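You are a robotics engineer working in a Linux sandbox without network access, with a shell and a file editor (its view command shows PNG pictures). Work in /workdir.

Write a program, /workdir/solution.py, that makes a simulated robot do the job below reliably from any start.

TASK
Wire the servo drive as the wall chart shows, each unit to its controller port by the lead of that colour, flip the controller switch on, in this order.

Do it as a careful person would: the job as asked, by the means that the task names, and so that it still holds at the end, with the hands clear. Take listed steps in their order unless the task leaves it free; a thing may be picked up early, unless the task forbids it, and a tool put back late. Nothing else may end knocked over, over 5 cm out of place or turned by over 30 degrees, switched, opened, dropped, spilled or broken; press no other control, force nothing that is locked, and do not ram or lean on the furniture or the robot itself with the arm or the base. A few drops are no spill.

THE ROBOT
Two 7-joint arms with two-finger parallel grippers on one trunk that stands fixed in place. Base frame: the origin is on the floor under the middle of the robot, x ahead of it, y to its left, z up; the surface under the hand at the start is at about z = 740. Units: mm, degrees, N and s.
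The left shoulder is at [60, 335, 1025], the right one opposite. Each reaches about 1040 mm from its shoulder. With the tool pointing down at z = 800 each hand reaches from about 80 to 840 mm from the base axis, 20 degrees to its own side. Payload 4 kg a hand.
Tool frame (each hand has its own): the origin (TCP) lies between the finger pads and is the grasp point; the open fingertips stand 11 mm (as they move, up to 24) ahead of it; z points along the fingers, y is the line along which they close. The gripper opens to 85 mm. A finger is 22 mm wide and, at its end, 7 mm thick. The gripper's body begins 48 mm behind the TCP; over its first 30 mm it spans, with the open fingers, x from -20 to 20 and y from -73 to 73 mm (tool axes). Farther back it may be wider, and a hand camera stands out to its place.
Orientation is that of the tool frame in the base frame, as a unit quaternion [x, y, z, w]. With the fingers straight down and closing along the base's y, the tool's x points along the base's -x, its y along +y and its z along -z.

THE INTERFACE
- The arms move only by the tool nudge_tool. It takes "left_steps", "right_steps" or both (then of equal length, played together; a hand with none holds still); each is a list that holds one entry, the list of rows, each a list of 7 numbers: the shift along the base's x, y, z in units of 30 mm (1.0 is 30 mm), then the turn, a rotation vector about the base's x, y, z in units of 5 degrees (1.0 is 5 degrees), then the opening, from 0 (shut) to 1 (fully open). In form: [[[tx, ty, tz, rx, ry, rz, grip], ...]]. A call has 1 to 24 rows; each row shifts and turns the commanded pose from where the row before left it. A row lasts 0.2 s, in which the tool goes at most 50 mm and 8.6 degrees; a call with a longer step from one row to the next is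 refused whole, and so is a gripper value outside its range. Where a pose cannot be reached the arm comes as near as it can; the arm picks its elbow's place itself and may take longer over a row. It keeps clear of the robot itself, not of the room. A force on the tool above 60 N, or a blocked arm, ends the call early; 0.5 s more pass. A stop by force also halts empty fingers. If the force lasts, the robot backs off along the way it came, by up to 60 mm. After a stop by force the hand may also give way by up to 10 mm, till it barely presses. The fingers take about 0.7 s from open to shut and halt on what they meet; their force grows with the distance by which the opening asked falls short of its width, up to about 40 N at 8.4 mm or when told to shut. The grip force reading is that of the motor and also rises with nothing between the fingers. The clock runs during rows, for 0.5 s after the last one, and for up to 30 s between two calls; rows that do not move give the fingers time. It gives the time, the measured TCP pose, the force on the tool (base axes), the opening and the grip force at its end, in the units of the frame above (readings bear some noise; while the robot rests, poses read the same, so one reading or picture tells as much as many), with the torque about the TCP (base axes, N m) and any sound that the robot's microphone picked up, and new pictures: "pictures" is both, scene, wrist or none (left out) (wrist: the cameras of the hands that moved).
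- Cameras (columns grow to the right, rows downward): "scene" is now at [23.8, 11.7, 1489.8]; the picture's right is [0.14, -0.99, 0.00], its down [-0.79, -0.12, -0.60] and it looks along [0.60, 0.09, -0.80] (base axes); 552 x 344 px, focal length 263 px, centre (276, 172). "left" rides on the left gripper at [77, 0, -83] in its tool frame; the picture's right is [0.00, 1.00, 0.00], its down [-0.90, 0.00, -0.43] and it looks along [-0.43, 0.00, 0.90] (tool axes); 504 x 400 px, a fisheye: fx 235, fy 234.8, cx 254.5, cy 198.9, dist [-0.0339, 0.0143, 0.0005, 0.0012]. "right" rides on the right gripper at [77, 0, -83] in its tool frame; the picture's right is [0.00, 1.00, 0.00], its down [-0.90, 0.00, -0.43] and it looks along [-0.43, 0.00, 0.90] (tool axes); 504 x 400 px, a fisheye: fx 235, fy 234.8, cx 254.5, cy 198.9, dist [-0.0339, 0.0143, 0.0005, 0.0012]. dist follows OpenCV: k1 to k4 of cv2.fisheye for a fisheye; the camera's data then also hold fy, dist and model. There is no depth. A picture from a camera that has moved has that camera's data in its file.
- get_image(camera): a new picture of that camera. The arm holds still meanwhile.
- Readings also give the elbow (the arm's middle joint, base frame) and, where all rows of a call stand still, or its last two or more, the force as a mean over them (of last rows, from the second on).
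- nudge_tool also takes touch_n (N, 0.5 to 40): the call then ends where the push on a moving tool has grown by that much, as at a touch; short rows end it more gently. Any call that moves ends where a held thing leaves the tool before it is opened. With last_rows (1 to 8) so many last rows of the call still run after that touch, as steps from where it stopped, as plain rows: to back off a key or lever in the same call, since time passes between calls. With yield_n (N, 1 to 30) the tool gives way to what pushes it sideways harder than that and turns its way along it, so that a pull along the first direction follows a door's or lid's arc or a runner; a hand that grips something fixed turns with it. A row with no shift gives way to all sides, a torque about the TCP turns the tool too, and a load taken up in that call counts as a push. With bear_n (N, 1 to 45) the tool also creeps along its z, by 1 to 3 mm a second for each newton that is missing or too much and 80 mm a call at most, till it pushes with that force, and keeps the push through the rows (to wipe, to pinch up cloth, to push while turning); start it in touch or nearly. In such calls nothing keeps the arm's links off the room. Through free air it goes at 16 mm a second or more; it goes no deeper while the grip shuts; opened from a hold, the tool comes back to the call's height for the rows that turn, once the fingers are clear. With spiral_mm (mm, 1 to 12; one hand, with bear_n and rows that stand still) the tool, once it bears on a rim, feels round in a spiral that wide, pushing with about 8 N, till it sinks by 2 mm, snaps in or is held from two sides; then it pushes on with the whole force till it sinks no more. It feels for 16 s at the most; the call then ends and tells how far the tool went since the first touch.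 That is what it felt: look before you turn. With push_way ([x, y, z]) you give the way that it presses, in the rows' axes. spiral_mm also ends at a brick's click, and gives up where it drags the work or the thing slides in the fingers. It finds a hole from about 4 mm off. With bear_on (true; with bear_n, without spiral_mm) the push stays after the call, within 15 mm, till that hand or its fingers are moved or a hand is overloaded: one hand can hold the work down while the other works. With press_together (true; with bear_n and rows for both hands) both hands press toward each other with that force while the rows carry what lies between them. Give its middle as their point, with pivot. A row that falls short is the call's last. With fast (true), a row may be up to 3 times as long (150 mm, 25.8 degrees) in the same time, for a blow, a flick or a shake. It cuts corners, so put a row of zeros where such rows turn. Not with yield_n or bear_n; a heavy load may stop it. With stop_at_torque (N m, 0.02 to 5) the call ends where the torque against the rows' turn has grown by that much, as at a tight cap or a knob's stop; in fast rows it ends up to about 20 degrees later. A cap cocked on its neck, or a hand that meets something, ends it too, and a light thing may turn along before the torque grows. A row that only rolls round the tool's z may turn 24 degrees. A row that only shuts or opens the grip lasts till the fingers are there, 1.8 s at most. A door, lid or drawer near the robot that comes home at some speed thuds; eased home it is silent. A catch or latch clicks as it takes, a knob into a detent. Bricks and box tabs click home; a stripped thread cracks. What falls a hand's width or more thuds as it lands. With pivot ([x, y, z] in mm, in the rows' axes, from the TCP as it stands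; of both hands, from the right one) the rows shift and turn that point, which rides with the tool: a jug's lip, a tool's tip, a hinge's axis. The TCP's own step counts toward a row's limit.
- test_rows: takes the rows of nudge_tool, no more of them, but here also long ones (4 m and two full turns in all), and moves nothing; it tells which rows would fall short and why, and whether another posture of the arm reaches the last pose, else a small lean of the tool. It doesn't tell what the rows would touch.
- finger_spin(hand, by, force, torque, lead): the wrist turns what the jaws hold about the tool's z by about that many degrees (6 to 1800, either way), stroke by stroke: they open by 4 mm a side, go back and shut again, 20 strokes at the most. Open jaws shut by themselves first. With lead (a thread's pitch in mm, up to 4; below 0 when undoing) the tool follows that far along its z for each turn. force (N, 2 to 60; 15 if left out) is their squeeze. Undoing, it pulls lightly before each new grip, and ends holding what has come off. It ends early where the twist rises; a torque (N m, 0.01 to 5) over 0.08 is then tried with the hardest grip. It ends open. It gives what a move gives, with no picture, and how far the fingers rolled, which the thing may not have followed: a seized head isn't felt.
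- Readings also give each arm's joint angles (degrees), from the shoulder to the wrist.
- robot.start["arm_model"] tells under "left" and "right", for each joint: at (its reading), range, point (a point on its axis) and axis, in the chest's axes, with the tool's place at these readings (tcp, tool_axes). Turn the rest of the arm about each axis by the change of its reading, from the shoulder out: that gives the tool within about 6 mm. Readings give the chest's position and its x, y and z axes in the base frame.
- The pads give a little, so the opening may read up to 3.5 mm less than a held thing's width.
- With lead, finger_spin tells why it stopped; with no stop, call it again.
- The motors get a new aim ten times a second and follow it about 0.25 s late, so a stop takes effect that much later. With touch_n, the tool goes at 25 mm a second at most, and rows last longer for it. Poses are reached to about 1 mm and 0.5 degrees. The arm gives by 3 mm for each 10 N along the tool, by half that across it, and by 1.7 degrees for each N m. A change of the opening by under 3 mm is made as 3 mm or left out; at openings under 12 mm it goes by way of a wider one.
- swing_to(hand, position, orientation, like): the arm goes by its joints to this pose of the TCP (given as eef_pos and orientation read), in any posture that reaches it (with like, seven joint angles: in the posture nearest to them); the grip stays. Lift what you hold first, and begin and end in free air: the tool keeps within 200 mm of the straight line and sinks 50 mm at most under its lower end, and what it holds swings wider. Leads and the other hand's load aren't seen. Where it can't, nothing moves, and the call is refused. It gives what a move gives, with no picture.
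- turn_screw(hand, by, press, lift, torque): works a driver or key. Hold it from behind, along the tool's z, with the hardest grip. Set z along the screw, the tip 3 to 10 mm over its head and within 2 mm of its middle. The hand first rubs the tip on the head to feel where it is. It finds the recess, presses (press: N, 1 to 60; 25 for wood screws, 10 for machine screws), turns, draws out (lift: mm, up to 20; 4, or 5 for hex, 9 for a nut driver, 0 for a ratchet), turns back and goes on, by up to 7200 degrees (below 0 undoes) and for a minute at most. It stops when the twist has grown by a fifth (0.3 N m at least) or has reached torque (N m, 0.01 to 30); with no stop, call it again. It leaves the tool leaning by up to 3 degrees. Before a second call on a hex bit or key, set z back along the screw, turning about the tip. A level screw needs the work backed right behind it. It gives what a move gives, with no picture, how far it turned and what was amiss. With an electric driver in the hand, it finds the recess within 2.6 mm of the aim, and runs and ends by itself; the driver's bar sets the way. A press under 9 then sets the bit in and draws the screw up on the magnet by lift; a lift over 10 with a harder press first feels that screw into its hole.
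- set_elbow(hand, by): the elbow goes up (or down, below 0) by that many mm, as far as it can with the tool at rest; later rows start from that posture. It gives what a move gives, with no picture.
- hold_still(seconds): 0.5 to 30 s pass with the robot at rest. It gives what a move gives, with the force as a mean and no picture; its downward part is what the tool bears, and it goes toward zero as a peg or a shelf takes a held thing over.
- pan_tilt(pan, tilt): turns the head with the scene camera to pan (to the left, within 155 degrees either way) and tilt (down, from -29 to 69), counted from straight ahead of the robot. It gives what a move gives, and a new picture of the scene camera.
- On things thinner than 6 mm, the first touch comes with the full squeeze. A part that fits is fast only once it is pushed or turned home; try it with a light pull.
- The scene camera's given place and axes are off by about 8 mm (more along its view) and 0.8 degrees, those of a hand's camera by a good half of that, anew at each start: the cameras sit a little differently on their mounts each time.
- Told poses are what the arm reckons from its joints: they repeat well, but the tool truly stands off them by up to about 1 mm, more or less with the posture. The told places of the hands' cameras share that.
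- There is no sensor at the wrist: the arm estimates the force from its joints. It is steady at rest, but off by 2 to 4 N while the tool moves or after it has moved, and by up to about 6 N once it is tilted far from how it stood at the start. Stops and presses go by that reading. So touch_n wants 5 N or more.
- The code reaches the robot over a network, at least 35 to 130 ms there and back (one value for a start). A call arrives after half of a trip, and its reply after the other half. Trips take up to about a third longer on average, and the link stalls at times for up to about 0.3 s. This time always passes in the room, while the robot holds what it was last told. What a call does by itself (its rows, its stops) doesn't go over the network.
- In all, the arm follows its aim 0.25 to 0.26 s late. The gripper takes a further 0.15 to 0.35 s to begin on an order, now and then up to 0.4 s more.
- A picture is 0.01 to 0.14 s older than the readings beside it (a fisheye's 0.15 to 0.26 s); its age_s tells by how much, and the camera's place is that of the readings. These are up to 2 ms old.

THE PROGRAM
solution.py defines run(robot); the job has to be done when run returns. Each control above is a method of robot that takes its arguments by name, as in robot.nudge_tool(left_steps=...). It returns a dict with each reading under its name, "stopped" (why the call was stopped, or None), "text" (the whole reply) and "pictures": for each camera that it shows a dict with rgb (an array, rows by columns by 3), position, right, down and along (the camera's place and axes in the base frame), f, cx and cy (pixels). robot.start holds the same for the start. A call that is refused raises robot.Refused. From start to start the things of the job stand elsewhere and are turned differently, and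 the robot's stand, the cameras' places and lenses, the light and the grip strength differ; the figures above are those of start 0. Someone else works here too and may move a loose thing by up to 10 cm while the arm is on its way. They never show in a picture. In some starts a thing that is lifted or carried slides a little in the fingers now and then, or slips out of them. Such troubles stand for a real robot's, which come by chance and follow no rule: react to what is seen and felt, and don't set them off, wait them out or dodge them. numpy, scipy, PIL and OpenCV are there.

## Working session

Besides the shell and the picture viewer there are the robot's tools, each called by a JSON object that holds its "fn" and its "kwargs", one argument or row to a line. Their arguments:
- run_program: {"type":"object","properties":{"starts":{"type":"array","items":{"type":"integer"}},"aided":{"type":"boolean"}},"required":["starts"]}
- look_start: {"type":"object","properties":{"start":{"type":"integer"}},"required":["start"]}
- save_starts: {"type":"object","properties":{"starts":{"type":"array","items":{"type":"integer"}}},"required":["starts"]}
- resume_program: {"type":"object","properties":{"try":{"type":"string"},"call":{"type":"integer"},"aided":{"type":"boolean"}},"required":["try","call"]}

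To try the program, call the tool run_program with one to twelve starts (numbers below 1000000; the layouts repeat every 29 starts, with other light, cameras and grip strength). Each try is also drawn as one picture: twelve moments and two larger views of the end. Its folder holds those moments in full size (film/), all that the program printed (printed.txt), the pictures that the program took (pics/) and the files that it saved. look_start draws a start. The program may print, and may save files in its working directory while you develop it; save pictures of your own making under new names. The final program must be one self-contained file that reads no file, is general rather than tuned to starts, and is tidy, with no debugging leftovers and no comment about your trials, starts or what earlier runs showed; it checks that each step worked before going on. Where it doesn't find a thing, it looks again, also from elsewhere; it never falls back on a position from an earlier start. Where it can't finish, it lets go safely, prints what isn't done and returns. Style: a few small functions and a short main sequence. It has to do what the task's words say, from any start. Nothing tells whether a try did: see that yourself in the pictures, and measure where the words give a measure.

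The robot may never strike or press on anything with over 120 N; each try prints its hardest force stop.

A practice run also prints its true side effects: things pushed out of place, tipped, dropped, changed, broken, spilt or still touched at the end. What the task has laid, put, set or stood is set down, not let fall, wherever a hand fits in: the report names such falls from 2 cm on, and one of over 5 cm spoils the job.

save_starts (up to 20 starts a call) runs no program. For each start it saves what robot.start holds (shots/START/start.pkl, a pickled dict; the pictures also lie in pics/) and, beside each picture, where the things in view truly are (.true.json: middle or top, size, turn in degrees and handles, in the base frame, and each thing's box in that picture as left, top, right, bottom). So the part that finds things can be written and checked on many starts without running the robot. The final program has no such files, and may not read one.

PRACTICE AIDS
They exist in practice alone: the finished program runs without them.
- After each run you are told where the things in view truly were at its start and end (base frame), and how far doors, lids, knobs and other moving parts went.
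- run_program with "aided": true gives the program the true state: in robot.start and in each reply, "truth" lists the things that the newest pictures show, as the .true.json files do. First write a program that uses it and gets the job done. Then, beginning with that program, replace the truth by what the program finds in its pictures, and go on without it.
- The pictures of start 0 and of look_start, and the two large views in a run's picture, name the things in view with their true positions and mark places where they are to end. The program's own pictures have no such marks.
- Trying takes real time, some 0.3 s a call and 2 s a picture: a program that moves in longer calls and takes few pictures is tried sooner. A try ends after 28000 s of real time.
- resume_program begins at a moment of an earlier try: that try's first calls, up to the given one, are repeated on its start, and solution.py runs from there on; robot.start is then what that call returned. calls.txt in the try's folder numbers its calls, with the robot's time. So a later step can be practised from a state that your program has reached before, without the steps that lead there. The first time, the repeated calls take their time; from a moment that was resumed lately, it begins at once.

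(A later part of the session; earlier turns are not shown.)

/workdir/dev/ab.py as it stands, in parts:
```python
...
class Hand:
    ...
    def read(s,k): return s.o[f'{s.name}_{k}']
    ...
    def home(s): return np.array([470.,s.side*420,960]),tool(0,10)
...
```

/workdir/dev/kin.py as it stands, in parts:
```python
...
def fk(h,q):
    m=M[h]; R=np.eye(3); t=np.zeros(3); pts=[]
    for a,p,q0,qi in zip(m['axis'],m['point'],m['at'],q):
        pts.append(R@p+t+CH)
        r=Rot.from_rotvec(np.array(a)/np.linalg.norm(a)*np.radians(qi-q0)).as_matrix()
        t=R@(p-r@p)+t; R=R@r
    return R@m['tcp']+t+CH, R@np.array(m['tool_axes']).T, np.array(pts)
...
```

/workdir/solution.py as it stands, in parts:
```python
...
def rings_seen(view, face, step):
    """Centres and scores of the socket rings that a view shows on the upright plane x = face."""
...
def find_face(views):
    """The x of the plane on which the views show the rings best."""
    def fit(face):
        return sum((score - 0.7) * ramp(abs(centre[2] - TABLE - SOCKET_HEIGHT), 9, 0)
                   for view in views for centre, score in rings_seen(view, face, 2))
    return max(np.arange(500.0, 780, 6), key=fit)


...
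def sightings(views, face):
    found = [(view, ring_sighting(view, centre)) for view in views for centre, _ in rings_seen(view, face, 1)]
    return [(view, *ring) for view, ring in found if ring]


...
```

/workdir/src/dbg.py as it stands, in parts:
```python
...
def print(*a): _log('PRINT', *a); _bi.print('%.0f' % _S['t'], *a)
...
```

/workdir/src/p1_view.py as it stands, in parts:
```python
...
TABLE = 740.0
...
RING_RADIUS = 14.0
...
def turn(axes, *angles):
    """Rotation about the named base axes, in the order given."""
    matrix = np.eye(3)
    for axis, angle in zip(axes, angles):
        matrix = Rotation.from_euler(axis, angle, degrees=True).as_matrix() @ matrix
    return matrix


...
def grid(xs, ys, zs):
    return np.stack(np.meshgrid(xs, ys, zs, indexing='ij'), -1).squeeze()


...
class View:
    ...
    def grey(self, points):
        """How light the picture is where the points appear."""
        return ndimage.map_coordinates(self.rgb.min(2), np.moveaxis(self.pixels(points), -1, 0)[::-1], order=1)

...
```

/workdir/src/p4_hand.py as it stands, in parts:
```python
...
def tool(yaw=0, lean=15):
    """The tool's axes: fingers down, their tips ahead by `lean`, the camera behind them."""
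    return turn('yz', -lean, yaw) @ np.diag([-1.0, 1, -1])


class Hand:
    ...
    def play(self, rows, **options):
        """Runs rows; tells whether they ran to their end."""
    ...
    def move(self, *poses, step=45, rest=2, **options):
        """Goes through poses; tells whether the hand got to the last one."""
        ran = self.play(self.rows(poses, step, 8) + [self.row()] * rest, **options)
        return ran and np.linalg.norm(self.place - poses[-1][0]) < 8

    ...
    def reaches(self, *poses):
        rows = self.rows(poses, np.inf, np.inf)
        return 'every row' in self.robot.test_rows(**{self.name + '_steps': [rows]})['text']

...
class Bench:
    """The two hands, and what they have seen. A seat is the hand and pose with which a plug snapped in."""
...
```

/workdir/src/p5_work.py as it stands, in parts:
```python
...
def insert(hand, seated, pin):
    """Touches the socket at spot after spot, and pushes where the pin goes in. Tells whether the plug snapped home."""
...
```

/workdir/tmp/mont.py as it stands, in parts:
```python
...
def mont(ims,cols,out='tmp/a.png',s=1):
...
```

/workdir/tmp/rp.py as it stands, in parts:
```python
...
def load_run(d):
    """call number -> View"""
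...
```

View /workdir/runs/014_start100/film.png

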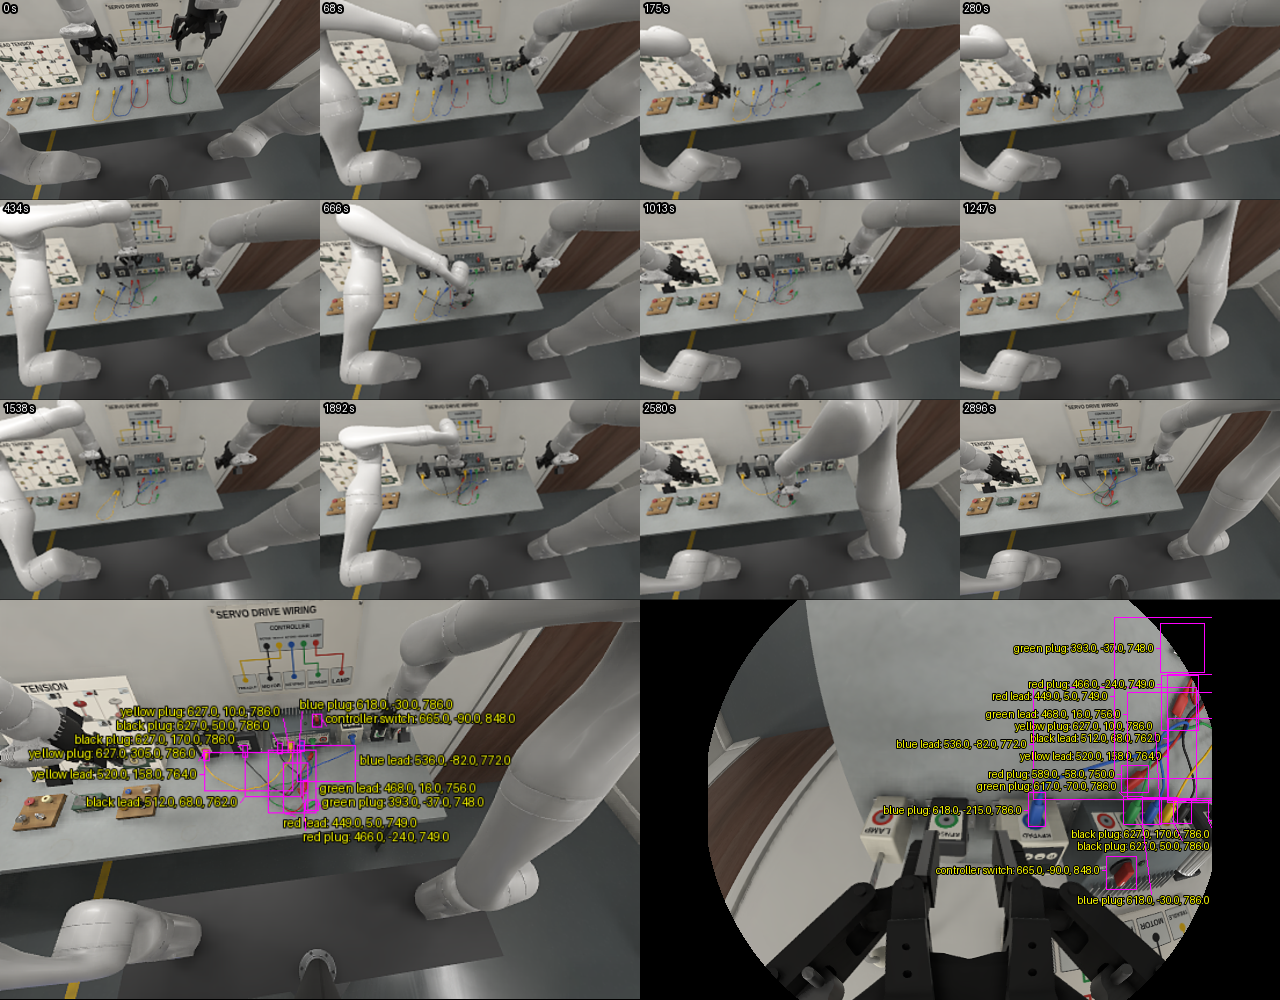

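```bash
cd /workdir && sed -i "s/finger_offset\\\\|/finger_offset\\\\|\\\\. test\\\\|/" lg && cat lg; for s in 100 101 102 103 104 105; do echo "== $s: test fails L/R" $(grep -c 'test left' runs/014_start$s/log.txt) $(grep -c 'test right' runs/014_start$s/log.txt); grep -v '^ *[0-9]* *[0-9.]* *\. [lr] ' runs/014_start$s/log.txt | head -2 | cut -c1-190; head -8 runs/014_start$s/calls.txt | cut -c1-150; done; grep -n "swing_to\|like" dev/*.py | cut -c1-200; cat dev/kin.py
```

```text
#!/bin/sh
# lg RUN [from to]: log without motion lines
grep -v '^ *[0-9]* *[0-9.]* *\. [lr] ' runs/$1/log.txt | grep -v 'finger_offset\|\. test\|> inspect\|descend_and_grip\|PRINT' | awk -v a=${2:-0} -v b=${3:-99999} '$2>=a && $2<=b' | sed 's/  */ /g' | cut -c1-${W:-210}
== 100: test fails L/R 64 405
  19   51.3  . test right hand would fall short: row 1 (row 1: joint 3, 5 at its end (1 is at the shoulder); short by 240.0 mm and 25.0 degrees; another posture of the ar
  20   51.3  . test right hand would fall short: row 1 (row 1: joint 3, 5 at its end (1 is at the shoulder); short by 275.0 mm and 26.0 degrees; another posture of the ar
1 2.9 s nudge_tool
2 14.2 s swing_to
3 20.6 s nudge_tool
4 35.5 s swing_to
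5 35.6 s test_rows
6 37.2 s nudge_tool
7 37.4 s get_image
8 37.5 s test_rows
== 101: test fails L/R 0 0
  61   88.3  MOUNT left [-2.577, -1.09, -1.397, -0.01, -0.074, 0.453] SOCKETS [681.9 787.3] [-318.   -69.6 -399.3 -109.5 -214.6  -29.5   50.5  170.6    9.4  305.6]
  61   88.3  MOUNT right [-0.78, -2.2, -0.941, -0.453, 0.174, 0.212] SOCKETS [682.  786.2] [-318.1  -68.7 -400.1 -108.6 -213.5  -28.7   51.2  174.3   11.2  308.3]
1 2.7 s nudge_tool
2 14.2 s swing_to
3 17.1 s nudge_tool
4 27.0 s swing_to
5 27.2 s test_rows
6 28.8 s nudge_tool
7 29.0 s get_image
8 29.2 s test_rows
== 102: test fails L/R 0 0
  88  133.0  MOUNT left [-3.53, -1.623, -10.141, 0.157, 0.303, -0.07] SOCKETS [681.7 785.1] [-171.1   79.  -254.2   38.9  -65.7  118.8  198.9  319.3  159.1  454.1]
  88  133.0  MOUNT right [-1.832, 0.734, -15.707, -0.039, 0.48, -0.192] SOCKETS [682.1 786.3] [-171.1   79.6 -253.3   39.3  -66.   119.5  199.2  318.5  159.7  452.5]
1 3.6 s nudge_tool
2 17.9 s swing_to
3 23.5 s nudge_tool
4 37.9 s swing_to
5 38.0 s test_rows
6 39.5 s nudge_tool
7 39.5 s get_image
8 39.6 s test_rows
== 103: test fails L/R 135 552
  18   43.6  . test right hand would fall short: row 1 (row 1: joint 3, 5 at its end (1 is at the shoulder); short by 284.0 mm and 25.0 degrees; another posture of the ar
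  19   43.6  . test right hand would fall short: row 1 (row 1: joint 3, 5 at its end (1 is at the shoulder); short by 319.0 mm and 26.0 degrees; another posture of the ar
1 3.2 s nudge_tool
2 14.7 s swing_to
3 17.7 s nudge_tool
4 32.8 s swing_to
5 32.8 s test_rows
6 34.4 s nudge_tool
7 34.6 s get_image
8 34.8 s test_rows
== 104: test fails L/R 36 288
  19   49.8  . test right hand would fall short: row 1 (row 1: joint 3, 5 at its end (1 is at the shoulder); short by 208.0 mm and 24.0 degrees; another posture of the ar
  20   49.8  . test right hand would fall short: row 1 (row 1: joint 3, 5 at its end (1 is at the shoulder); short by 234.0 mm and 25.0 degrees; another posture of the ar
1 2.7 s nudge_tool
2 14.0 s swing_to
3 19.9 s nudge_tool
4 34.4 s swing_to
5 34.4 s test_rows
6 36.0 s nudge_tool
7 36.0 s get_image
8 36.1 s test_rows
== 105: test fails L/R 0 0
  45   79.8  PRINT Not done: the ten sockets were not found. Leads not wired: green, red, blue, black, yellow. The switch is not on.
1 3.8 s nudge_tool
2 13.9 s swing_to
3 19.7 s nudge_tool
4 34.1 s swing_to
5 34.2 s test_rows
6 35.7 s nudge_tool
7 35.8 s get_image
8 35.9 s test_rows
dev/aided.py:47:        s.o=s.robot.swing_to(hand=s.name,position=list(p),orientation=list(Rot.from_matrix(R).as_quat()),like=[-40,25,-40,105,-150,-45,-20])
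dev/e3.py:8:        like=q[:4]+[wrap(q[4]+180),-q[5],wrap(q[6]+180)]
dev/e3.py:11:            b.last=robot.swing_to(hand=h,position=list(p),orientation=list(Rot.from_matrix(R).as_quat()),like=like)
import numpy as np, pickle
from scipy.spatial.transform import Rotation as Rot
from scipy.optimize import least_squares
import sys; sys.path.insert(0,'dev')
from base import tool
d=pickle.load(open('shots/0/start.pkl','rb')); M=d['arm_model']; CH=np.array(d['chest position'])
def fk(h,q):
    m=M[h]; R=np.eye(3); t=np.zeros(3); pts=[]
    for a,p,q0,qi in zip(m['axis'],m['point'],m['at'],q):
        pts.append(R@p+t+CH)
        r=Rot.from_rotvec(np.array(a)/np.linalg.norm(a)*np.radians(qi-q0)).as_matrix()
        t=R@(p-r@p)+t; R=R@r
    return R@m['tcp']+t+CH, R@np.array(m['tool_axes']).T, np.array(pts)
if __name__=='__main__':
    np.set_printoptions(precision=1,suppress=True)
    print(fk('right',[21.7, 53.0, -10.8, 71.5, 21.3, 45.5, 139.1]))
    print(fk('right',[21.7, 53.0, -10.8, 71.5, 21.3-180, -45.5, 139.1-180]))
    print(fk('left',[0]*7)); print(fk('right',[0]*7))
```

```bash
cd /workdir && python3 - <<'E'
import pickle,numpy as np
np.set_printoptions(precision=1,suppress=True,linewidth=200)
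d=pickle.load(open('shots/0/start.pkl','rb')); M=d['arm_model']
for h in M:
    print(h,{k:np.round(v,2).tolist() for k,v in M[h].items() if k in('range','at')})
for s in range(0,29,2):
    d=pickle.load(open(f'shots/{s}/start.pkl','rb')); print(s,np.array(d['chest position']),np.array(d['left_eef_pos']),np.array(d['right_eef_pos']),np.array(d['right_joint angles']))
E
grep -h "joint angles" -r runs/0*/printed.txt | head; head -12 runs/014_start100/log.txt | cut -c1-250
```

```text
left {'at': [-1.86, 19.78, -41.11, 80.6, 12.94, 84.39, 141.17], 'range': [[-175.0, 175.0], [-126.0, 126.0], [-175.0, 175.0], [2.0, 145.0], [-175.0, 175.0], [-117.0, 117.0], [-175.0, 175.0]]}
right {'at': [31.37, 6.55, -3.55, 73.67, 0.37, 99.79, 145.16], 'range': [[-175.0, 175.0], [-126.0, 126.0], [-175.0, 175.0], [2.0, 145.0], [-175.0, 175.0], [-117.0, 117.0], [-175.0, 175.0]]}
0 [  -0.    -0.2 1024.7] [ 437.9  140.4 1083.4] [ 353.8 -127.3 1186.9] [ 31.4   6.5  -3.6  73.7   0.4  99.8 145.2]
2 [   0.1    0.  1024.9] [ 349.9  138.  1185.6] [ 392.9 -238.9 1120. ] [-45.7  25.  -91.2  86.9  25.1  93.2 136. ]
4 [   0.    -0.1 1024.8] [ 334.1  173.9 1197.8] [ 430.6 -161.5 1144.8] [ -1.9  16.2 -37.2  72.7   9.6  94.3 146.4]
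6 [   0.2    0.1 1024.9] [ 358.   115.4 1193.9] [ 436.6 -144.  1083.2] [  2.4  17.9 -33.4  81.3   9.8  83.7 144.5]
8 [  -0.1    0.1 1024.8] [ 340.9  158.3 1189.6] [ 440.2 -134.7 1110.4] [  5.3  18.3 -31.6  75.5   9.5  88.8 144.2]
10 [  -0.     0.1 1024.7] [ 429.   165.7 1146.9] [ 349.8 -138.1 1206.9] [ 32.6   5.8  -0.8  70.8   0.1 103.5 146.7]
12 [   0.1    0.3 1024.8] [ 419.8  187.8 1130.2] [ 431.  -161.7 1150.9] [  0.3  15.7 -34.   71.6   8.7  95.2 147.4]
14 [   0.1    0.1 1024.8] [ 348.8  139.6 1191.5] [ 338.4 -163.7 1169.6] [ 13.9   2.2 -17.5  81.8   0.6  96.2 148.7]
16 [  -0.    -0.  1024.7] [ 442.7  123.1 1083.3] [ 400.1 -226.3 1103.9] [-41.5  23.7 -85.   88.2  23.6  89.6 136.8]
18 [  -0.     0.  1024.7] [ 377.1  262.8 1140.8] [ 449.5  -96.3 1083.5] [ 14.7  21.5 -24.7  75.    8.9  85.4 141.5]
20 [   0.1   -0.  1024.9] [ 413.6  200.5 1166.7] [ 351.5 -133.2 1157.5] [ 28.2   5.5  -6.5  80.3   0.7  94.3 145.6]
22 [   0.2    0.1 1024.7] [ 360.8  107.5 1183.7] [ 337.6 -166.4 1182.8] [ 31.5   1.5   1.2  79.9   0.   98.6 149.8]
24 [  -0.1    0.1 1024.8] [ 392.8  240.5 1176.3] [ 363.5  -96.4 1158. ] [ 35.3   9.7  -2.6  75.3   0.4  95.1 142.2]
26 [   0.1    0.1 1024.7] [ 404.3  219.3 1159.3] [ 338.2 -163.7 1188.6] [ 30.1   2.   -0.5  78.4   0.   99.7 149.5]
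28 [   0.    -0.  1024.8] [ 434.2  150.7 1084.1] [ 341.2 -158.1 1198.6] [ 24.7   3.1  -7.1  75.4   0.4 101.4 148.3]
left_joint angles: [-69.3, 15.3, -73.4, 90.0, 14.7, 85.6, 175.3]
right_joint angles: [27.1, 42.0, -2.2, 72.0, 1.6, 66.0, 150.6]
left_joint angles: [-28.7, 97.3, -138.3, 95.3, 89.6, 117.4, 175.2]
right_joint angles: [21.7, 53.0, -10.8, 71.5, 21.3, 45.5, 139.1]
left_joint angles: [-17.8, 15.3, -39.2, 82.4, 9.6, 85.7, 158.8]
right_joint angles: [30.4, 11.9, 24.3, 84.0, 175.1, -85.3, -6.3]
left_joint angles: [-6.1, 12.8, -22.8, 83.0, -175.0, -84.9, -16.4]
right_joint angles: [-37.0, 30.7, -82.2, 81.8, 30.5, 93.0, 137.9]
left_joint angles: [-6.1, 12.8, -22.8, 83.0, -175.0, -84.9, -16.4]
right_joint angles: [-36.7, 29.7, -80.7, 81.9, -150.5, -92.5, -41.0]
   1    2.9  . l [499.9, 329.2, 1020.0] lean 50.1 F [-1.6, -2.3, -1.7] gap 85.3
   3   20.6  . r [499.8, -330.4, 1019.5] lean 50.1 F [-2.3, 3.3, 1.0] gap 85.3
   6   37.2  . l [440.2, 300.1, 999.6] lean 25.0 F [-1.7, -0.3, -1.2] gap 85.3
   9   39.5  . l [440.4, 99.8, 1000.4] lean 25.0 F [-0.9, 0.0, -2.4] gap 85.3
  11   42.1  . l [427.9, 277.7, 1012.0] lean 19.9 F [-0.6, -2.8, -1.4] gap 85.3 left hand out of reach, approached as far as the arm can: row 5 (row 5: joint 5 at its end (1 is at the shoulder); short by 23.0 mm and 1.0 
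  13   43.8  . r [440.2, -300.0, 1000.4] lean 25.2 F [-1.2, 0.6, 0.1] gap 85.3
  16   46.2  . r [440.0, -100.2, 999.5] lean 24.7 F [-1.0, 3.4, -0.5] gap 85.3
  18   51.3  . l [420.0, 419.8, 1019.4] lean 15.2 F [-0.7, -2.2, -1.3] gap 85.3
  19   51.3  . test right hand would fall short: row 1 (row 1: joint 3, 5 at its end (1 is at the shoulder); short by 240.0 mm and 25.0 degrees; another posture of the ar
  20   51.3  . test right hand would fall short: row 1 (row 1: joint 3, 5 at its end (1 is at the shoulder); short by 275.0 mm and 26.0 degrees; another posture of the ar
  22   54.0  . r [567.1, -315.9, 852.2] lean 15.2 F [-2.0, 1.8, -0.5] gap 85.3
  25   56.4  . r [551.9, -328.8, 843.4] lean 13.2 F [-2.8, 0.5, 0.8] gap 85.3
```

```bash
cd /workdir && cat > tmp/s1.py <<'E'
exec(open('tmp/rp.py').read())
calls,get=load_run('runs/014_start105')
V=[get(c) for c in calls]; print(len(V))
for n in (4,8,12):
    f=find_face(V[:n]); S=sightings(V[:n],f); print(n,f,sorted((c,int(p[1]-10)) for v,c,p,_ in S))
for v in V[:4]: print([(int(c[1]-10),round(c[2]),round(float(s),2)) for c,s in rings_seen(v,583,1)])
mont([v.rgb.astype(np.uint8) for v in V[:4]],2,s=1.3)
E
python3 tmp/s1.py
cat src/p1_view.py src/p4_hand.py > solution.py && cat >> solution.py <<'E'

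def run(robot):
    b = Bench(robot)
    for h in b.hands:
        J = lambda: np.round(h.reply[h.name + '_joint angles']).astype(int).tolist()
        a = J()
        h.move((np.array([500.0, h.side * 330, TABLE + 280]), tool(0, 50)))
        c = J(); t = h.reply['t']
        h.reply = robot.swing_to(hand=h.name, position=h.home[0].tolist(), orientation=Rotation.from_matrix(h.home[1]).as_quat().tolist(), like=[-40, 25, -40, 105, -150, -45, -20])
        print(h.name, a, c, J(), round(h.reply['t'] - t))
        h.move((np.array([440., h.side * 100, 1000]), tool(0, 25))); a = J(); h.move(h.home); print('   ', a, J())
E
```

```text
12
4 590.0 [('black', 136), ('black', 140), ('black', 259), ('black', 262), ('blue', -135), ('blue', -130), ('blue', -128), ('blue', 50), ('blue', 55), ('blue', 59), ('green', -237), ('green', -233), ('green', 11), ('green', 18), ('red', -317), ('red', -314), ('red', -33), ('red', -27), ('red', -22), ('yellow', 89), ('yellow', 96), ('yellow', 100)]
8 590.0 [('black', 128), ('black', 136), ('black', 137), ('black', 140), ('black', 141), ('black', 259), ('black', 259), ('black', 262), ('black', 262), ('blue', -135), ('blue', -134), ('blue', -130), ('blue', -130), ('blue', -128), ('blue', -127), ('blue', 50), ('blue', 50), ('blue', 55), ('blue', 56), ('blue', 59), ('blue', 59), ('green', -237), ('green', -237), ('green', -234), ('green', -233), ('green', 11), ('green', 11), ('green', 18), ('green', 19), ('red', -317), ('red', -317), ('red', -315), ('red', -314), ('red', -33), ('red', -32), ('red', -28), ('red', -27), ('red', -22), ('red', -21), ('yellow', 89), ('yellow', 89), ('yellow', 96), ('yellow', 97), ('yellow', 100), ('yellow', 100)]
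12 590.0 [('black', 126), ('black', 128), ('black', 136), ('black', 136), ('black', 137), ('black', 140), ('black', 141), ('black', 141), ('black', 259), ('black', 259), ('black', 259), ('black', 262), ('black', 262), ('black', 263), ('blue', -135), ('blue', -135), ('blue', -134), ('blue', -130), ('blue', -130), ('blue', -129), ('blue', -129), ('blue', -128), ('blue', -127), ('blue', 49), ('blue', 50), ('blue', 50), ('blue', 55), ('blue', 56), ('blue', 59), ('blue', 59), ('blue', 59), ('green', -237), ('green', -237), ('green', -237), ('green', -234), ('green', -233), ('green', -232), ('green', 11), ('green', 11), ('green', 11), ('green', 18), ('green', 18), ('green', 19), ('red', -317), ('red', -317), ('red', -317), ('red', -315), ('red', -314), ('red', -312), ('red', -35), ('red', -33), ('red', -32), ('red', -28), ('red', -27), ('red', -27), ('red', -22), ('red', -21), ('red', -21), ('yellow', 88), ('yellow', 89), ('yellow', 89), ('yellow', 96), ('yellow', 97), ('yellow', 100), ('yellow', 100), ('yellow', 100)]
[(140, 790, 0.85), (259, 789, 0.83), (21, 790, 0.79), (-17, 790, 0.79), (61, 790, 0.78), (101, 790, 0.78), (393, 789, 0.75)]
[(139, 789, 0.85), (257, 789, 0.84), (-19, 790, 0.83), (20, 790, 0.82), (-123, 790, 0.82), (59, 789, 0.81), (99, 789, 0.81), (-307, 791, 0.77)]
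[(-317, 790, 0.89), (-140, 791, 0.83), (-239, 791, 0.77), (-41, 793, 0.75), (-3, 793, 0.7)]
[(-308, 788, 0.86), (-129, 790, 0.86), (121, 792, 0.82), (-29, 791, 0.82), (46, 792, 0.78), (-229, 790, 0.78), (8, 792, 0.77), (84, 792, 0.75), (234, 794, 0.71)]
```

View /workdir/tmp/a.png

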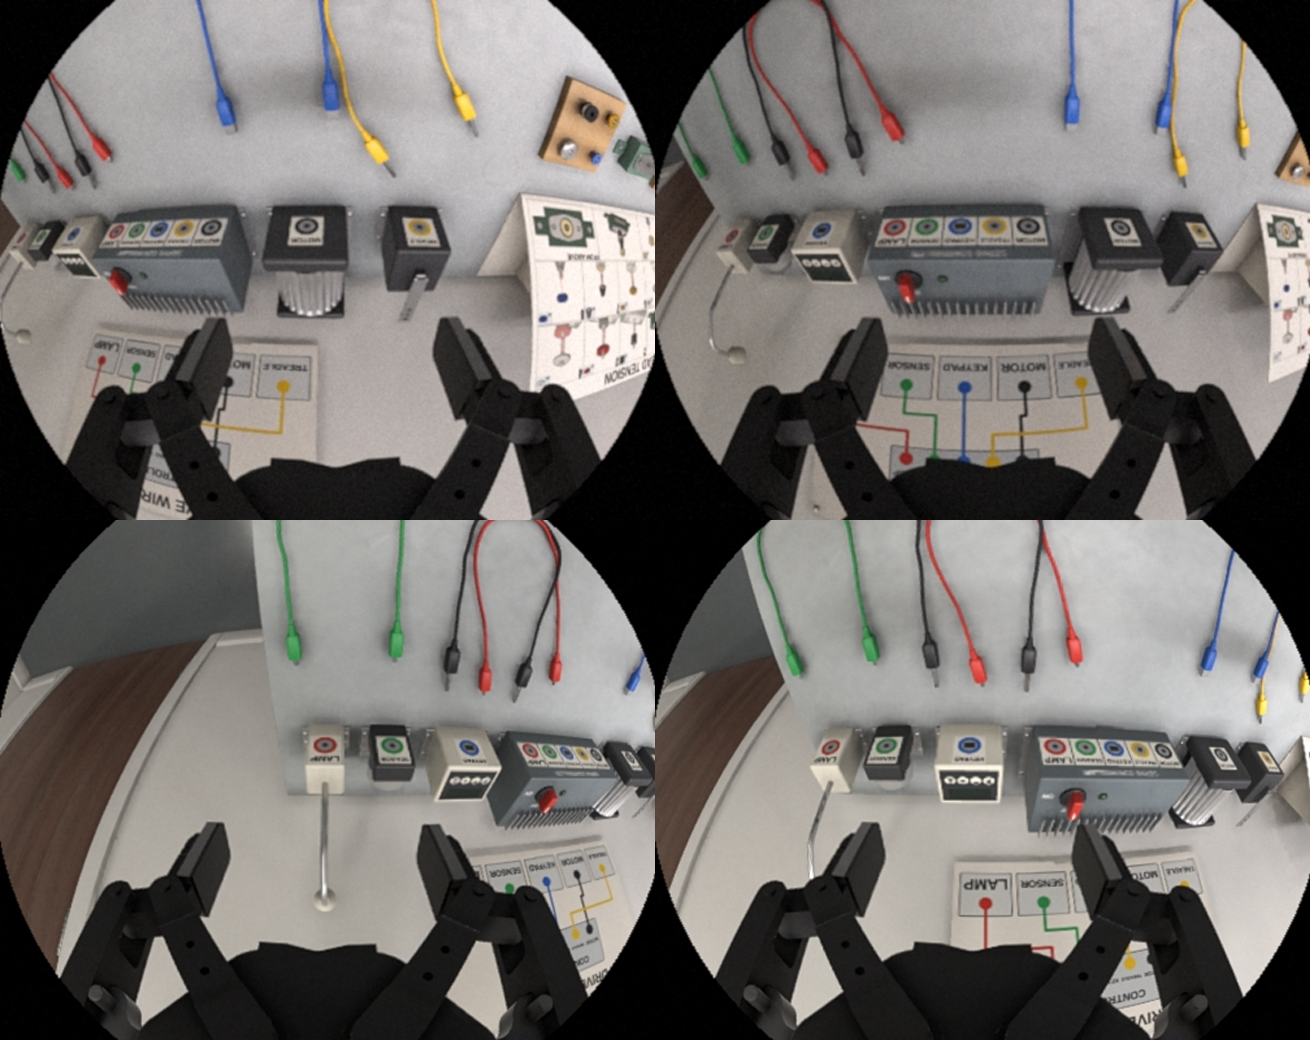

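{"fn": "run_program", "kwargs": {
  "starts": [100,101,103],
  "aided": true
}}

```text
start 100: the program ran to its end; ended at 47 s after 8 calls; force stops 0; side effects: none; picture: runs/015_start100/film.png
truly, at the start (base frame, mm): black lead middle [439.0, -193.0, 743.0]; black plug middle [573.0, -146.0, 748.0], turned -92.0 degrees; black plug middle [570.0, -256.0, 748.0], turned -100.0 degrees; yellow lead middle [387.0, 306.0, 743.0]; yellow plug middle [526.0, 344.0, 748.0], turned -97.0 degrees; yellow plug middle [512.0, 235.0, 748.0], turned -97.0 degrees; blue lead middle [401.0, 173.0, 743.0]; blue plug middle [535.0, 187.0, 747.0], turned -107.0 degrees; blue plug middle [503.0, 82.0, 747.0], turned -106.0 degrees; green lead middle [447.0, -202.0, 744.0]; green plug middle [589.0, -183.0, 747.0], turned -97.0 degrees; green plug middle [539.0, -288.0, 747.0], turned -106.0 degrees; red lead middle [448.0, 67.0, 744.0]; red plug middle [574.0, 111.0, 747.0], turned -95.0 degrees; red plug middle [565.0, 2.0, 747.0], turned -95.0 degrees; controller switch middle [665.0, -90.0, 848.0], turned to 0.0 degrees (shut 0.0, open 90.0)
truly, at the end (base frame, mm): black lead middle [439.0, -193.0, 743.0]; black plug middle [573.0, -146.0, 748.0], turned -92.0 degrees; black plug middle [570.0, -256.0, 748.0], turned -100.0 degrees; yellow lead middle [387.0, 306.0, 743.0]; yellow plug middle [526.0, 344.0, 748.0], turned -97.0 degrees; yellow plug middle [512.0, 235.0, 748.0], turned -97.0 degrees; blue lead middle [401.0, 173.0, 743.0]; blue plug middle [535.0, 187.0, 747.0], turned -107.0 degrees; blue plug middle [503.0, 82.0, 747.0], turned -106.0 degrees; green lead middle [447.0, -202.0, 744.0]; green plug middle [589.0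, -183.0, 747.0], turned -97.0 degrees; green plug middle [539.0, -288.0, 747.0], turned -106.0 degrees; red lead middle [448.0, 67.0, 744.0]; red plug middle [574.0, 111.0, 747.0], turned -95.0 degrees; red plug middle [565.0, 2.0, 747.0], turned -95.0 degrees; controller switch middle [665.0, -90.0, 848.0], turned to 0.0 degrees (shut 0.0, open 90.0)
truly, parts that move: controller switch turns from 0 (shut) to 90 (open) degrees: 0 at the start, 0 to 0 on the way, 0 at the end
left [4, 13, -25, 81, 6, 87, 151] [-17, -2, -16, 138, 10, -6, 170] [-88, 10, -78, 111, -172, -52, 7] 11
    [-6, 19, -63, 110, -133, -55, -79] [-88, 30, -100, 112, -143, -62, -24]
right [33, 3, 2, 74, 0, 103, 149] [85, -16, 73, 140, 109, 21, 74] [-88, 9, -77, 111, -172, -52, 8] 15
    [-6, 19, -62, 110, -133, -54, -79] [-87, 30, -99, 111, -143, -62, -23]

start 101: the program ran to its end; ended at 39 s after 8 calls; force stops 0; side effects: none; picture: runs/015_start101/film.png
truly, at the start (base frame, mm): black lead middle [443.0, -213.0, 744.0]; black plug middle [568.0, -141.0, 748.0], turned -81.0 degrees; black plug middle [581.0, -251.0, 748.0], turned -85.0 degrees; yellow lead middle [453.0, 379.0, 743.0]; yellow plug middle [596.0, 372.0, 748.0], turned -115.0 degrees; yellow plug middle [549.0, 272.0, 748.0], turned -115.0 degrees; blue lead middle [425.0, 118.0, 743.0]; blue plug middle [548.0, 176.0, 747.0], turned -89.0 degrees; blue plug middle [550.0, 66.0, 747.0], turned -89.0 degrees; green lead middle [466.0, -328.0, 744.0]; green plug middle [600.0, -324.0, 747.0], turned -111.0 degrees; green plug middle [557.0, -425.0, 747.0], turned -111.0 degrees; red lead middle [504.0, -14.0, 743.0]; red plug middle [635.0, 12.0, 747.0], turned -103.0 degrees; red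 plug middle [611.0, -95.0, 747.0], turned -103.0 degrees; controller switch middle [715.0, -90.0, 848.0], turned to 0.0 degrees (shut 0.0, open 90.0)
truly, at the end (base frame, mm): black lead middle [443.0, -213.0, 744.0]; black plug middle [568.0, -141.0, 748.0], turned -81.0 degrees; black plug middle [581.0, -251.0, 748.0], turned -85.0 degrees; yellow lead middle [453.0, 379.0, 743.0]; yellow plug middle [596.0, 372.0, 748.0], turned -115.0 degrees; yellow plug middle [549.0, 272.0, 748.0], turned -115.0 degrees; blue lead middle [425.0, 118.0, 743.0]; blue plug middle [548.0, 176.0, 747.0], turned -89.0 degrees; blue plug middle [550.0, 66.0, 747.0], turned -89.0 degrees; green lead middle [466.0, -328.0, 744.0]; green plug middle [600.0, -324.0, 747.0], turned -111.0 degrees; green plug middle [557.0, -425.0, 747.0], turned -111.0 degrees; red lead middle [504.0, -14.0, 743.0]; red plug middle [635.0, 12.0, 747.0], turned -103.0 degrees; red plug middle [611.0, -95.0, 747.0], turned -103.0 degrees; controller switch middle [715.0, -90.0, 848.0], turned to 0.0 degrees (shut 0.0, open 90.0)
truly, parts that move: controller switch turns from 0 (shut) to 90 (open) degrees: 0 at the start, 0 to 0 on the way, 0 at the end
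left [-3, 18, -40, 82, 12, 84, 143] [-20, -2, -19, 137, 11, -6, 170] [-89, 10, -78, 111, -172, -52, 8] 12
    [-6, 20, -63, 110, -133, -55, -79] [-88, 30, -99, 112, -143, -62, -23]
right [-15, 16, -51, 79, 12, 90, 146] [-14, -2, -13, 138, 8, -6, 173] [-88, 9, -77, 111, -173, -52, 8] 11
    [-6, 19, -62, 110, -132, -55, -79] [-88, 29, -99, 112, -144, -61, -23]

start 103: the program ran to its end; ended at 43 s after 8 calls; force stops 0; side effects: none; picture: runs/015_start103/film.png
truly, at the start (base frame, mm): black lead middle [475.0, -260.0, 743.0]; black plug middle [581.0, -193.0, 748.0], turned -68.0 degrees; black plug middle [623.0, -294.0, 748.0], turned -68.0 degrees; yellow lead middle [463.0, 317.0, 743.0]; yellow plug middle [604.0, 296.0, 748.0], turned -121.0 degrees; yellow plug middle [548.0, 201.0, 748.0], turned -121.0 degrees; blue lead middle [470.0, 61.0, 744.0]; blue plug middle [591.0, 138.0, 747.0], turned -79.0 degrees; blue plug middle [593.0, 26.0, 747.0], turned -78.0 degrees; green lead middle [378.0, -359.0, 742.0]; green plug middle [449.0, -246.0, 747.0], turned -56.0 degrees; green plug middle [510.0, -338.0, 747.0], turned -56.0 degrees; red lead middle [486.0, -50.0, 744.0]; red plug middle [607.0, -19.0, 747.0], turned -101.0 degrees; red plug middle [606.0, -123.0, 747.0], turned -101.0 degrees; controller switch middle [715.0, -140.0, 848.0], turned to 0.0 degrees (shut 0.0, open 90.0)
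truly, at the end (base frame, mm): black lead middle [475.0, -260.0, 743.0]; black plug middle [581.0, -193.0, 748.0], turned -68.0 degrees; black plug middle [623.0, -294.0, 748.0], turned -68.0 degrees; yellow lead middle [463.0, 317.0, 743.0]; yellow plug middle [604.0, 296.0, 748.0], turned -121.0 degrees; yellow plug middle [548.0, 201.0, 748.0], turned -121.0 degrees; blue lead middle [470.0, 61.0, 744.0]; blue plug middle [591.0, 138.0, 747.0], turned -79.0 degrees; blue plug middle [593.0, 26.0, 747.0], turned -78.0 degrees; green lead middle [378.0, -359.0, 742.0]; green plug middle [449.0, -246.0, 747.0], turned -56.0 degrees; green plug middle [510.0, -338.0, 747.0], turned -56.0 degrees; red lead middle [486.0, -50.0, 744.0]; red plug middle [607.0, -19.0, 747.0], turned -101.0 degrees; red plug middle [606.0, -123.0, 747.0], turned -101.0 degrees; controller switch middle [715.0, -140.0, 848.0], turned to 0.0 degrees (shut 0.0, open 90.0)
truly, parts that move: controller switch turns from 0 (shut) to 90 (open) degrees: 0 at the start, 0 to 0 on the way, 0 at the end
left [8, 19, -29, 74, 9, 90, 144] [-22, -2, -20, 138, 15, -6, 166] [-88, 9, -78, 112, -173, -52, 9] 12
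    [-6, 19, -62, 110, -133, -54, -78] [-88, 30, -100, 112, -143, -62, -23]
right [119, -25, 71, 80, 25, 107, 138] [94, -26, 73, 140, 103, 34, 81] [-88, 10, -78, 111, -172, -52, 8] 15
    [-6, 20, -63, 110, -133, -55, -79] [-88, 30, -99, 111, -144, -62, -23]
```

```bash
cd /workdir && sed -n 12,24p runs/014_start100/log.txt | cut -c1-260; cat > tmp/s2.py <<'E'
exec(open('tmp/rp.py').read())
calls,get=load_run('runs/014_start105')
V=[get(c) for c in calls]
for face in (578,584,590):
  for v in (V[0],V[4],V[8]):
    for c,s in rings_seen(v,face,1):
        if c[1]>380:
            angles = np.linspace(0, 2 * np.pi, 48, endpoint=False); spokes = np.stack([0 * angles, np.cos(angles), np.sin(angles)], -1); radii = np.arange(11, 17.6, 0.1); centre=c
            for _ in range(3):
                profile = v.grey(centre + spokes[:, None] * radii[:, None])
                rim = radii[ndimage.gaussian_filter1d(profile, 4, order=1, mode='nearest').argmax(1)]
                fit = least_squares(lambda q: spokes[:, 1:] @ q[:2] + q[2] - rim, [0, 0, RING_RADIUS], loss='cauchy', f_scale=0.3)
                centre = centre + [0, *fit.x[:2]]
            print(face,c,round(float(s),2),'std %.2f med %.2f'%(np.std(fit.fun),np.median(abs(fit.fun))),fit.x[2].round(1))
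ims=[]
for v in (V[0],V[4],V[8],V[1]):
    P=grid(584,403+np.arange(-30,30,.25),790+np.arange(30,-30,-.25)).transpose(1,0,2); ims.append(v.grey(P)/255)
mont(ims,4)
E
python3 tmp/s2.py
cat src/p1_view.py src/p4_hand.py > solution.py && cat >> solution.py <<'E'

def run(robot):
    b = Bench(robot); h = b.hands[1]
    J = lambda: (np.round(h.reply[h.name + '_joint angles']).astype(int).tolist(), np.round(h.reply[h.name + '_elbow']).astype(int).tolist(), h.place.round().tolist())
    print(J())
    s = np.array([633., -361, 786])
    for roll, yaw in ((0, 35), (30, 0), (0, -35), (-30, 0)):
        about = turn('xz', roll, yaw); pose = (s + about @ [-80, 0, 65], about @ tool())
        r = h.reaches(pose); print(roll, yaw, r)
        if r:
            rows = h.rows([pose], 45, 8)
            for k in range(0, len(rows), 2):
                h.play(rows[k:k + 2]); print('   ', J())
    h.move(h.home); print(J())
E
```

```text
  25   56.4  . r [551.9, -328.8, 843.4] lean 13.2 F [-2.8, 0.5, 0.8] gap 85.3
  28   58.8  . r [556.7, -84.3, 853.7] lean 14.8 F [-1.5, -0.4, 1.7] gap 85.3
  30   58.8  . test right hand would fall short: row 1 (row 1: joint 3, 5 at its end (1 is at the shoulder); short by 48.0 mm and 29.0 degrees; another posture of the arm
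  32   61.7  . r [556.5, -143.6, 852.2] lean 14.5 F [-2.7, 2.9, 0.9] gap 85.3
  34   65.3  . r [475.0, -305.8, 951.7] lean 15.9 F [-4.3, 1.3, 0.5] gap 85.3 right hand out of reach, approached as far as the arm can: row 5 (row 5: joint 1, 3, 5 at its end (1 is at the shoulder); short by 12.0 mm a
  36   68.2  . l [566.3, 185.3, 846.2] lean 14.5 F [-2.8, -1.7, -2.1] gap 85.3
  39   70.7  . l [552.4, 198.8, 837.0] lean 12.9 F [-2.7, -0.2, -2.3] gap 85.3
  42   73.1  . l [565.9, 277.0, 846.2] lean 15.3 F [-1.5, -0.7, 0.3] gap 85.3
  45   75.5  . l [552.0, 263.2, 838.0] lean 13.0 F [-1.3, -2.6, -1.2] gap 85.3
  48   78.1  . l [556.6, -18.6, 854.2] lean 15.1 F [-1.4, -1.5, -1.5] gap 85.3
  51   80.4  . l [552.4, 41.6, 845.9] lean 12.9 F [-0.6, -1.4, 0.0] gap 85.3
  54   83.2  . l [557.6, 40.5, 852.2] lean 14.7 F [-2.1, -1.4, -2.3] gap 85.3
  55   83.2  MOUNT left [4.688, 1.765, 4.117, -0.19, 0.188, -0.561] SOCKETS [632.1 784.7] [-320.3  -69.9 -402.4 -110.4 -215.2  -30.2   49.6  169.4    9.6  304.1]
578 [578.  401.8 794. ] 0.71 std 0.77 med 0.39 13.5
578 [578. 402. 793.] 0.72 std 0.60 med 0.29 13.7
584 [584.  403.8 788. ] 0.76 std 0.83 med 0.43 13.9
584 [584. 404. 788.] 0.74 std 0.63 med 0.29 13.9
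584 [584.  404.4 789. ] 0.77 std 0.78 med 0.30 14.0
590 [590.  406.8 782. ] 0.77 std 0.89 med 0.39 14.2
590 [590. 407. 783.] 0.76 std 0.64 med 0.30 14.2
590 [590.  407.4 781. ] 0.79 std 0.84 med 0.34 14.4
```

View /workdir/tmp/a.png

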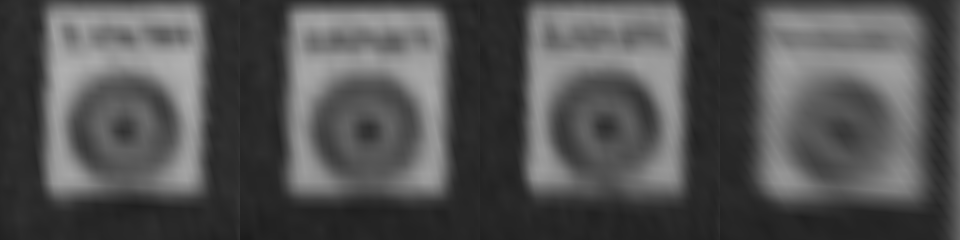

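{"fn": "resume_program", "kwargs": {
  "try": "014_start100",
  "call": 18
}}

```text
start 100: the program ran to its end; ended at 62 s after 12 calls; force stops 0; side effects: none; picture: runs/016_start100/film.png
truly, at the start (base frame, mm): black lead middle [439.0, -193.0, 743.0]; black plug middle [573.0, -146.0, 748.0], turned -92.0 degrees; black plug middle [570.0, -256.0, 748.0], turned -100.0 degrees; yellow lead middle [387.0, 306.0, 743.0]; yellow plug middle [526.0, 344.0, 748.0], turned -97.0 degrees; yellow plug middle [512.0, 235.0, 748.0], turned -97.0 degrees; blue lead middle [401.0, 173.0, 743.0]; blue plug middle [535.0, 187.0, 747.0], turned -107.0 degrees; blue plug middle [503.0, 82.0, 747.0], turned -106.0 degrees; green lead middle [447.0, -202.0, 744.0]; green plug middle [589.0, -183.0, 747.0], turned -97.0 degrees; green plug middle [539.0, -288.0, 747.0], turned -106.0 degrees; red lead middle [448.0, 67.0, 744.0]; red plug middle [574.0, 111.0, 747.0], turned -95.0 degrees; red plug middle [565.0, 2.0, 747.0], turned -95.0 degrees; controller switch middle [665.0, -90.0, 848.0], turned to 0.0 degrees (shut 0.0, open 90.0)
truly, at the end (base frame, mm): black lead middle [439.0, -193.0, 743.0]; black plug middle [573.0, -146.0, 748.0], turned -92.0 degrees; black plug middle [570.0, -256.0, 748.0], turned -100.0 degrees; yellow lead middle [387.0, 306.0, 743.0]; yellow plug middle [526.0, 344.0, 748.0], turned -97.0 degrees; yellow plug middle [512.0, 235.0, 748.0], turned -97.0 degrees; blue lead middle [401.0, 173.0, 743.0]; blue plug middle [535.0, 187.0, 747.0], turned -107.0 degrees; blue plug middle [503.0, 82.0, 747.0], turned -106.0 degrees; green lead middle [447.0, -202.0, 744.0]; green plug middle [589.0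, -183.0, 747.0], turned -97.0 degrees; green plug middle [539.0, -288.0, 747.0], turned -106.0 degrees; red lead middle [448.0, 67.0, 744.0]; red plug middle [574.0, 111.0, 747.0], turned -95.0 degrees; red plug middle [565.0, 2.0, 747.0], turned -95.0 degrees; controller switch middle [665.0, -90.0, 848.0], turned to 0.0 degrees (shut 0.0, open 90.0)
truly, parts that move: controller switch turns from 0 (shut) to 90 (open) degrees: 0 at the start, 0 to 0 on the way, 0 at the end
([-101, -14, -131, 110, -176, -40, -36], [64, -225, 1433], [440.0, -100.0, 1000.0])
0 35 False
30 0 False
0 -35 True
    ([-125, -16, -146, 112, -176, -35, -37], [117, -220, 1427], [477.0, -161.0, 958.0])
    ([-145, -22, -157, 111, -177, -32, -37], [182, -224, 1414], [513.0, -223.0, 914.0])
    ([-159, -29, -164, 107, -177, -32, -40], [248, -240, 1391], [550.0, -284.0, 873.0])
    ([-166, -34, -166, 103, -177, -32, -41], [282, -255, 1375], [568.0, -315.0, 852.0])
-30 0 True
    ([-159, -35, -163, 103, -166, -34, -40], [283, -227, 1367], [563.0, -320.0, 849.0])
    ([-152, -38, -159, 104, -158, -34, -39], [281, -195, 1357], [557.0, -324.0, 845.0])
    ([-146, -40, -154, 106, -149, -32, -37], [276, -162, 1345], [553.0, -328.0, 842.0])
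([-175, -6, -164, 116, -175, -42, 8], [101, -309, 1443], [445.0, -399.0, 983.0])
```

```bash
cd /workdir && cat > tmp/k1.py <<'E'
import sys; sys.path.insert(0,'dev')
from kin import fk, M
exec(open('src/p1_view.py').read()); exec(open('src/p4_hand.py').read().split('class Hand')[0])
np.set_printoptions(precision=0,suppress=True,linewidth=200)
LIM=np.array(M['left']['range'])
def err(q,p,R):
    a,B,_=fk('left',q); return np.r_[(p-a)/1000, Rotation.from_matrix(R@B.T).as_rotvec()*0.3]
def jac(q,p,R):
    e=err(q,p,R); return np.array([(e-err(q+0.01*d,p,R))/0.01 for d in np.eye(7)]).T,e
def go(q,p,R):
    q=np.array(q,float); a,B,_=fk('left',q); rv=Rotation.from_matrix(R@B.T).as_rotvec()
    n=int(max(np.linalg.norm(p-a)/25,np.degrees(np.linalg.norm(rv))/5))+1
    for k in list(range(1,n+1))+[n]:
        P,Q=a+(p-a)*k/n,Rotation.from_rotvec(rv*k/n).as_matrix()@B
        for _ in range(2):
            J,e=jac(q,P,Q); free=np.ones(7,bool)
            for _ in range(3):
                d=np.zeros(7); d[free]=J[:,free].T@np.linalg.solve(J[:,free]@J[:,free].T+1e-8*np.eye(6),e)
                bad=((q+d<LIM[:,0])|(q+d>LIM[:,1]))&free
                if not bad.any(): break
                free&=~bad
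            q=np.clip(q+d,*LIM.T)
    return q,np.linalg.norm(err(q,p,R))*1000
def swivel(p,R,q5):
    r=least_squares(lambda q:np.r_[err(q,p,R)*100,(q[4]-q5)*.1],[-80,30,-90,110,q5,-60,-20]); return r.x
if __name__=='__main__':
    H=(np.array([420.,420,1020]),tool())
    q=[-88,9,-77,111,-172,-52,8]
    a,_=go(q,np.array([440.,100,1000]),tool(0,25)); print(a); print(go(a,*H)[0])
    a,_=go(q,np.array([440.,300,1000]),tool(0,25)); print(a); print(go(a,np.array([440.,100,1000]),tool(0,25))[0])
    for h in (H,(np.array([480.,420,1000]),tool(0,10))):
        for q5 in (-165,-150,-140,-130,-120):
            q=swivel(*h,q5); print(h[0],q,'elbow',fk('left',q)[2][3])
E
python3 tmp/k1.py
```

```text
[-106.  -12. -138.  110. -172.  -40.  -40.]
[ -90.   12.  -83.  111. -168.  -53.    3.]
[-102.    2. -107.  122. -172.  -34.  -11.]
[-101.  -14. -132.  110. -175.  -40.  -37.]
[ 420.  420. 1020.] [ -91.   14.  -85.  111. -165.  -53.    0.] elbow [  47.  425. 1435.]
[ 420.  420. 1020.] [ -89.   25.  -95.  111. -150.  -58.  -16.] elbow [  49.  499. 1410.]
[ 420.  420. 1020.] [ -86.   33. -101.  111. -140.  -64.  -27.] elbow [  62.  554. 1381.]
[ 420.  420. 1020.] [ -81.   43. -108.  111. -130.  -74.  -39.] elbow [  92.  613. 1335.]
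[ 420.  420. 1020.] [ -72.   57. -119.  112. -120.  -91.  -51.] elbow [ 154.  667. 1259.]
[ 480.  420. 1000.] [ -50.   18.  -48.  101. -165.  -57.   -2.] elbow [ 136.  434. 1425.]
[ 480.  420. 1000.] [ -63.   27.  -70.  101. -150.  -62.  -16.] elbow [ 138.  501. 1401.]
[ 480.  420. 1000.] [ -66.   35.  -82.  101. -140.  -68.  -25.] elbow [ 148.  549. 1373.]
[ 480.  420. 1000.] [ -66.   44.  -93.  101. -130.  -76.  -35.] elbow [ 168.  597. 1331.]
[ 480.  420. 1000.] [ -63.   55. -104.  101. -120.  -88.  -44.] elbow [ 204.  640. 1270.]
```

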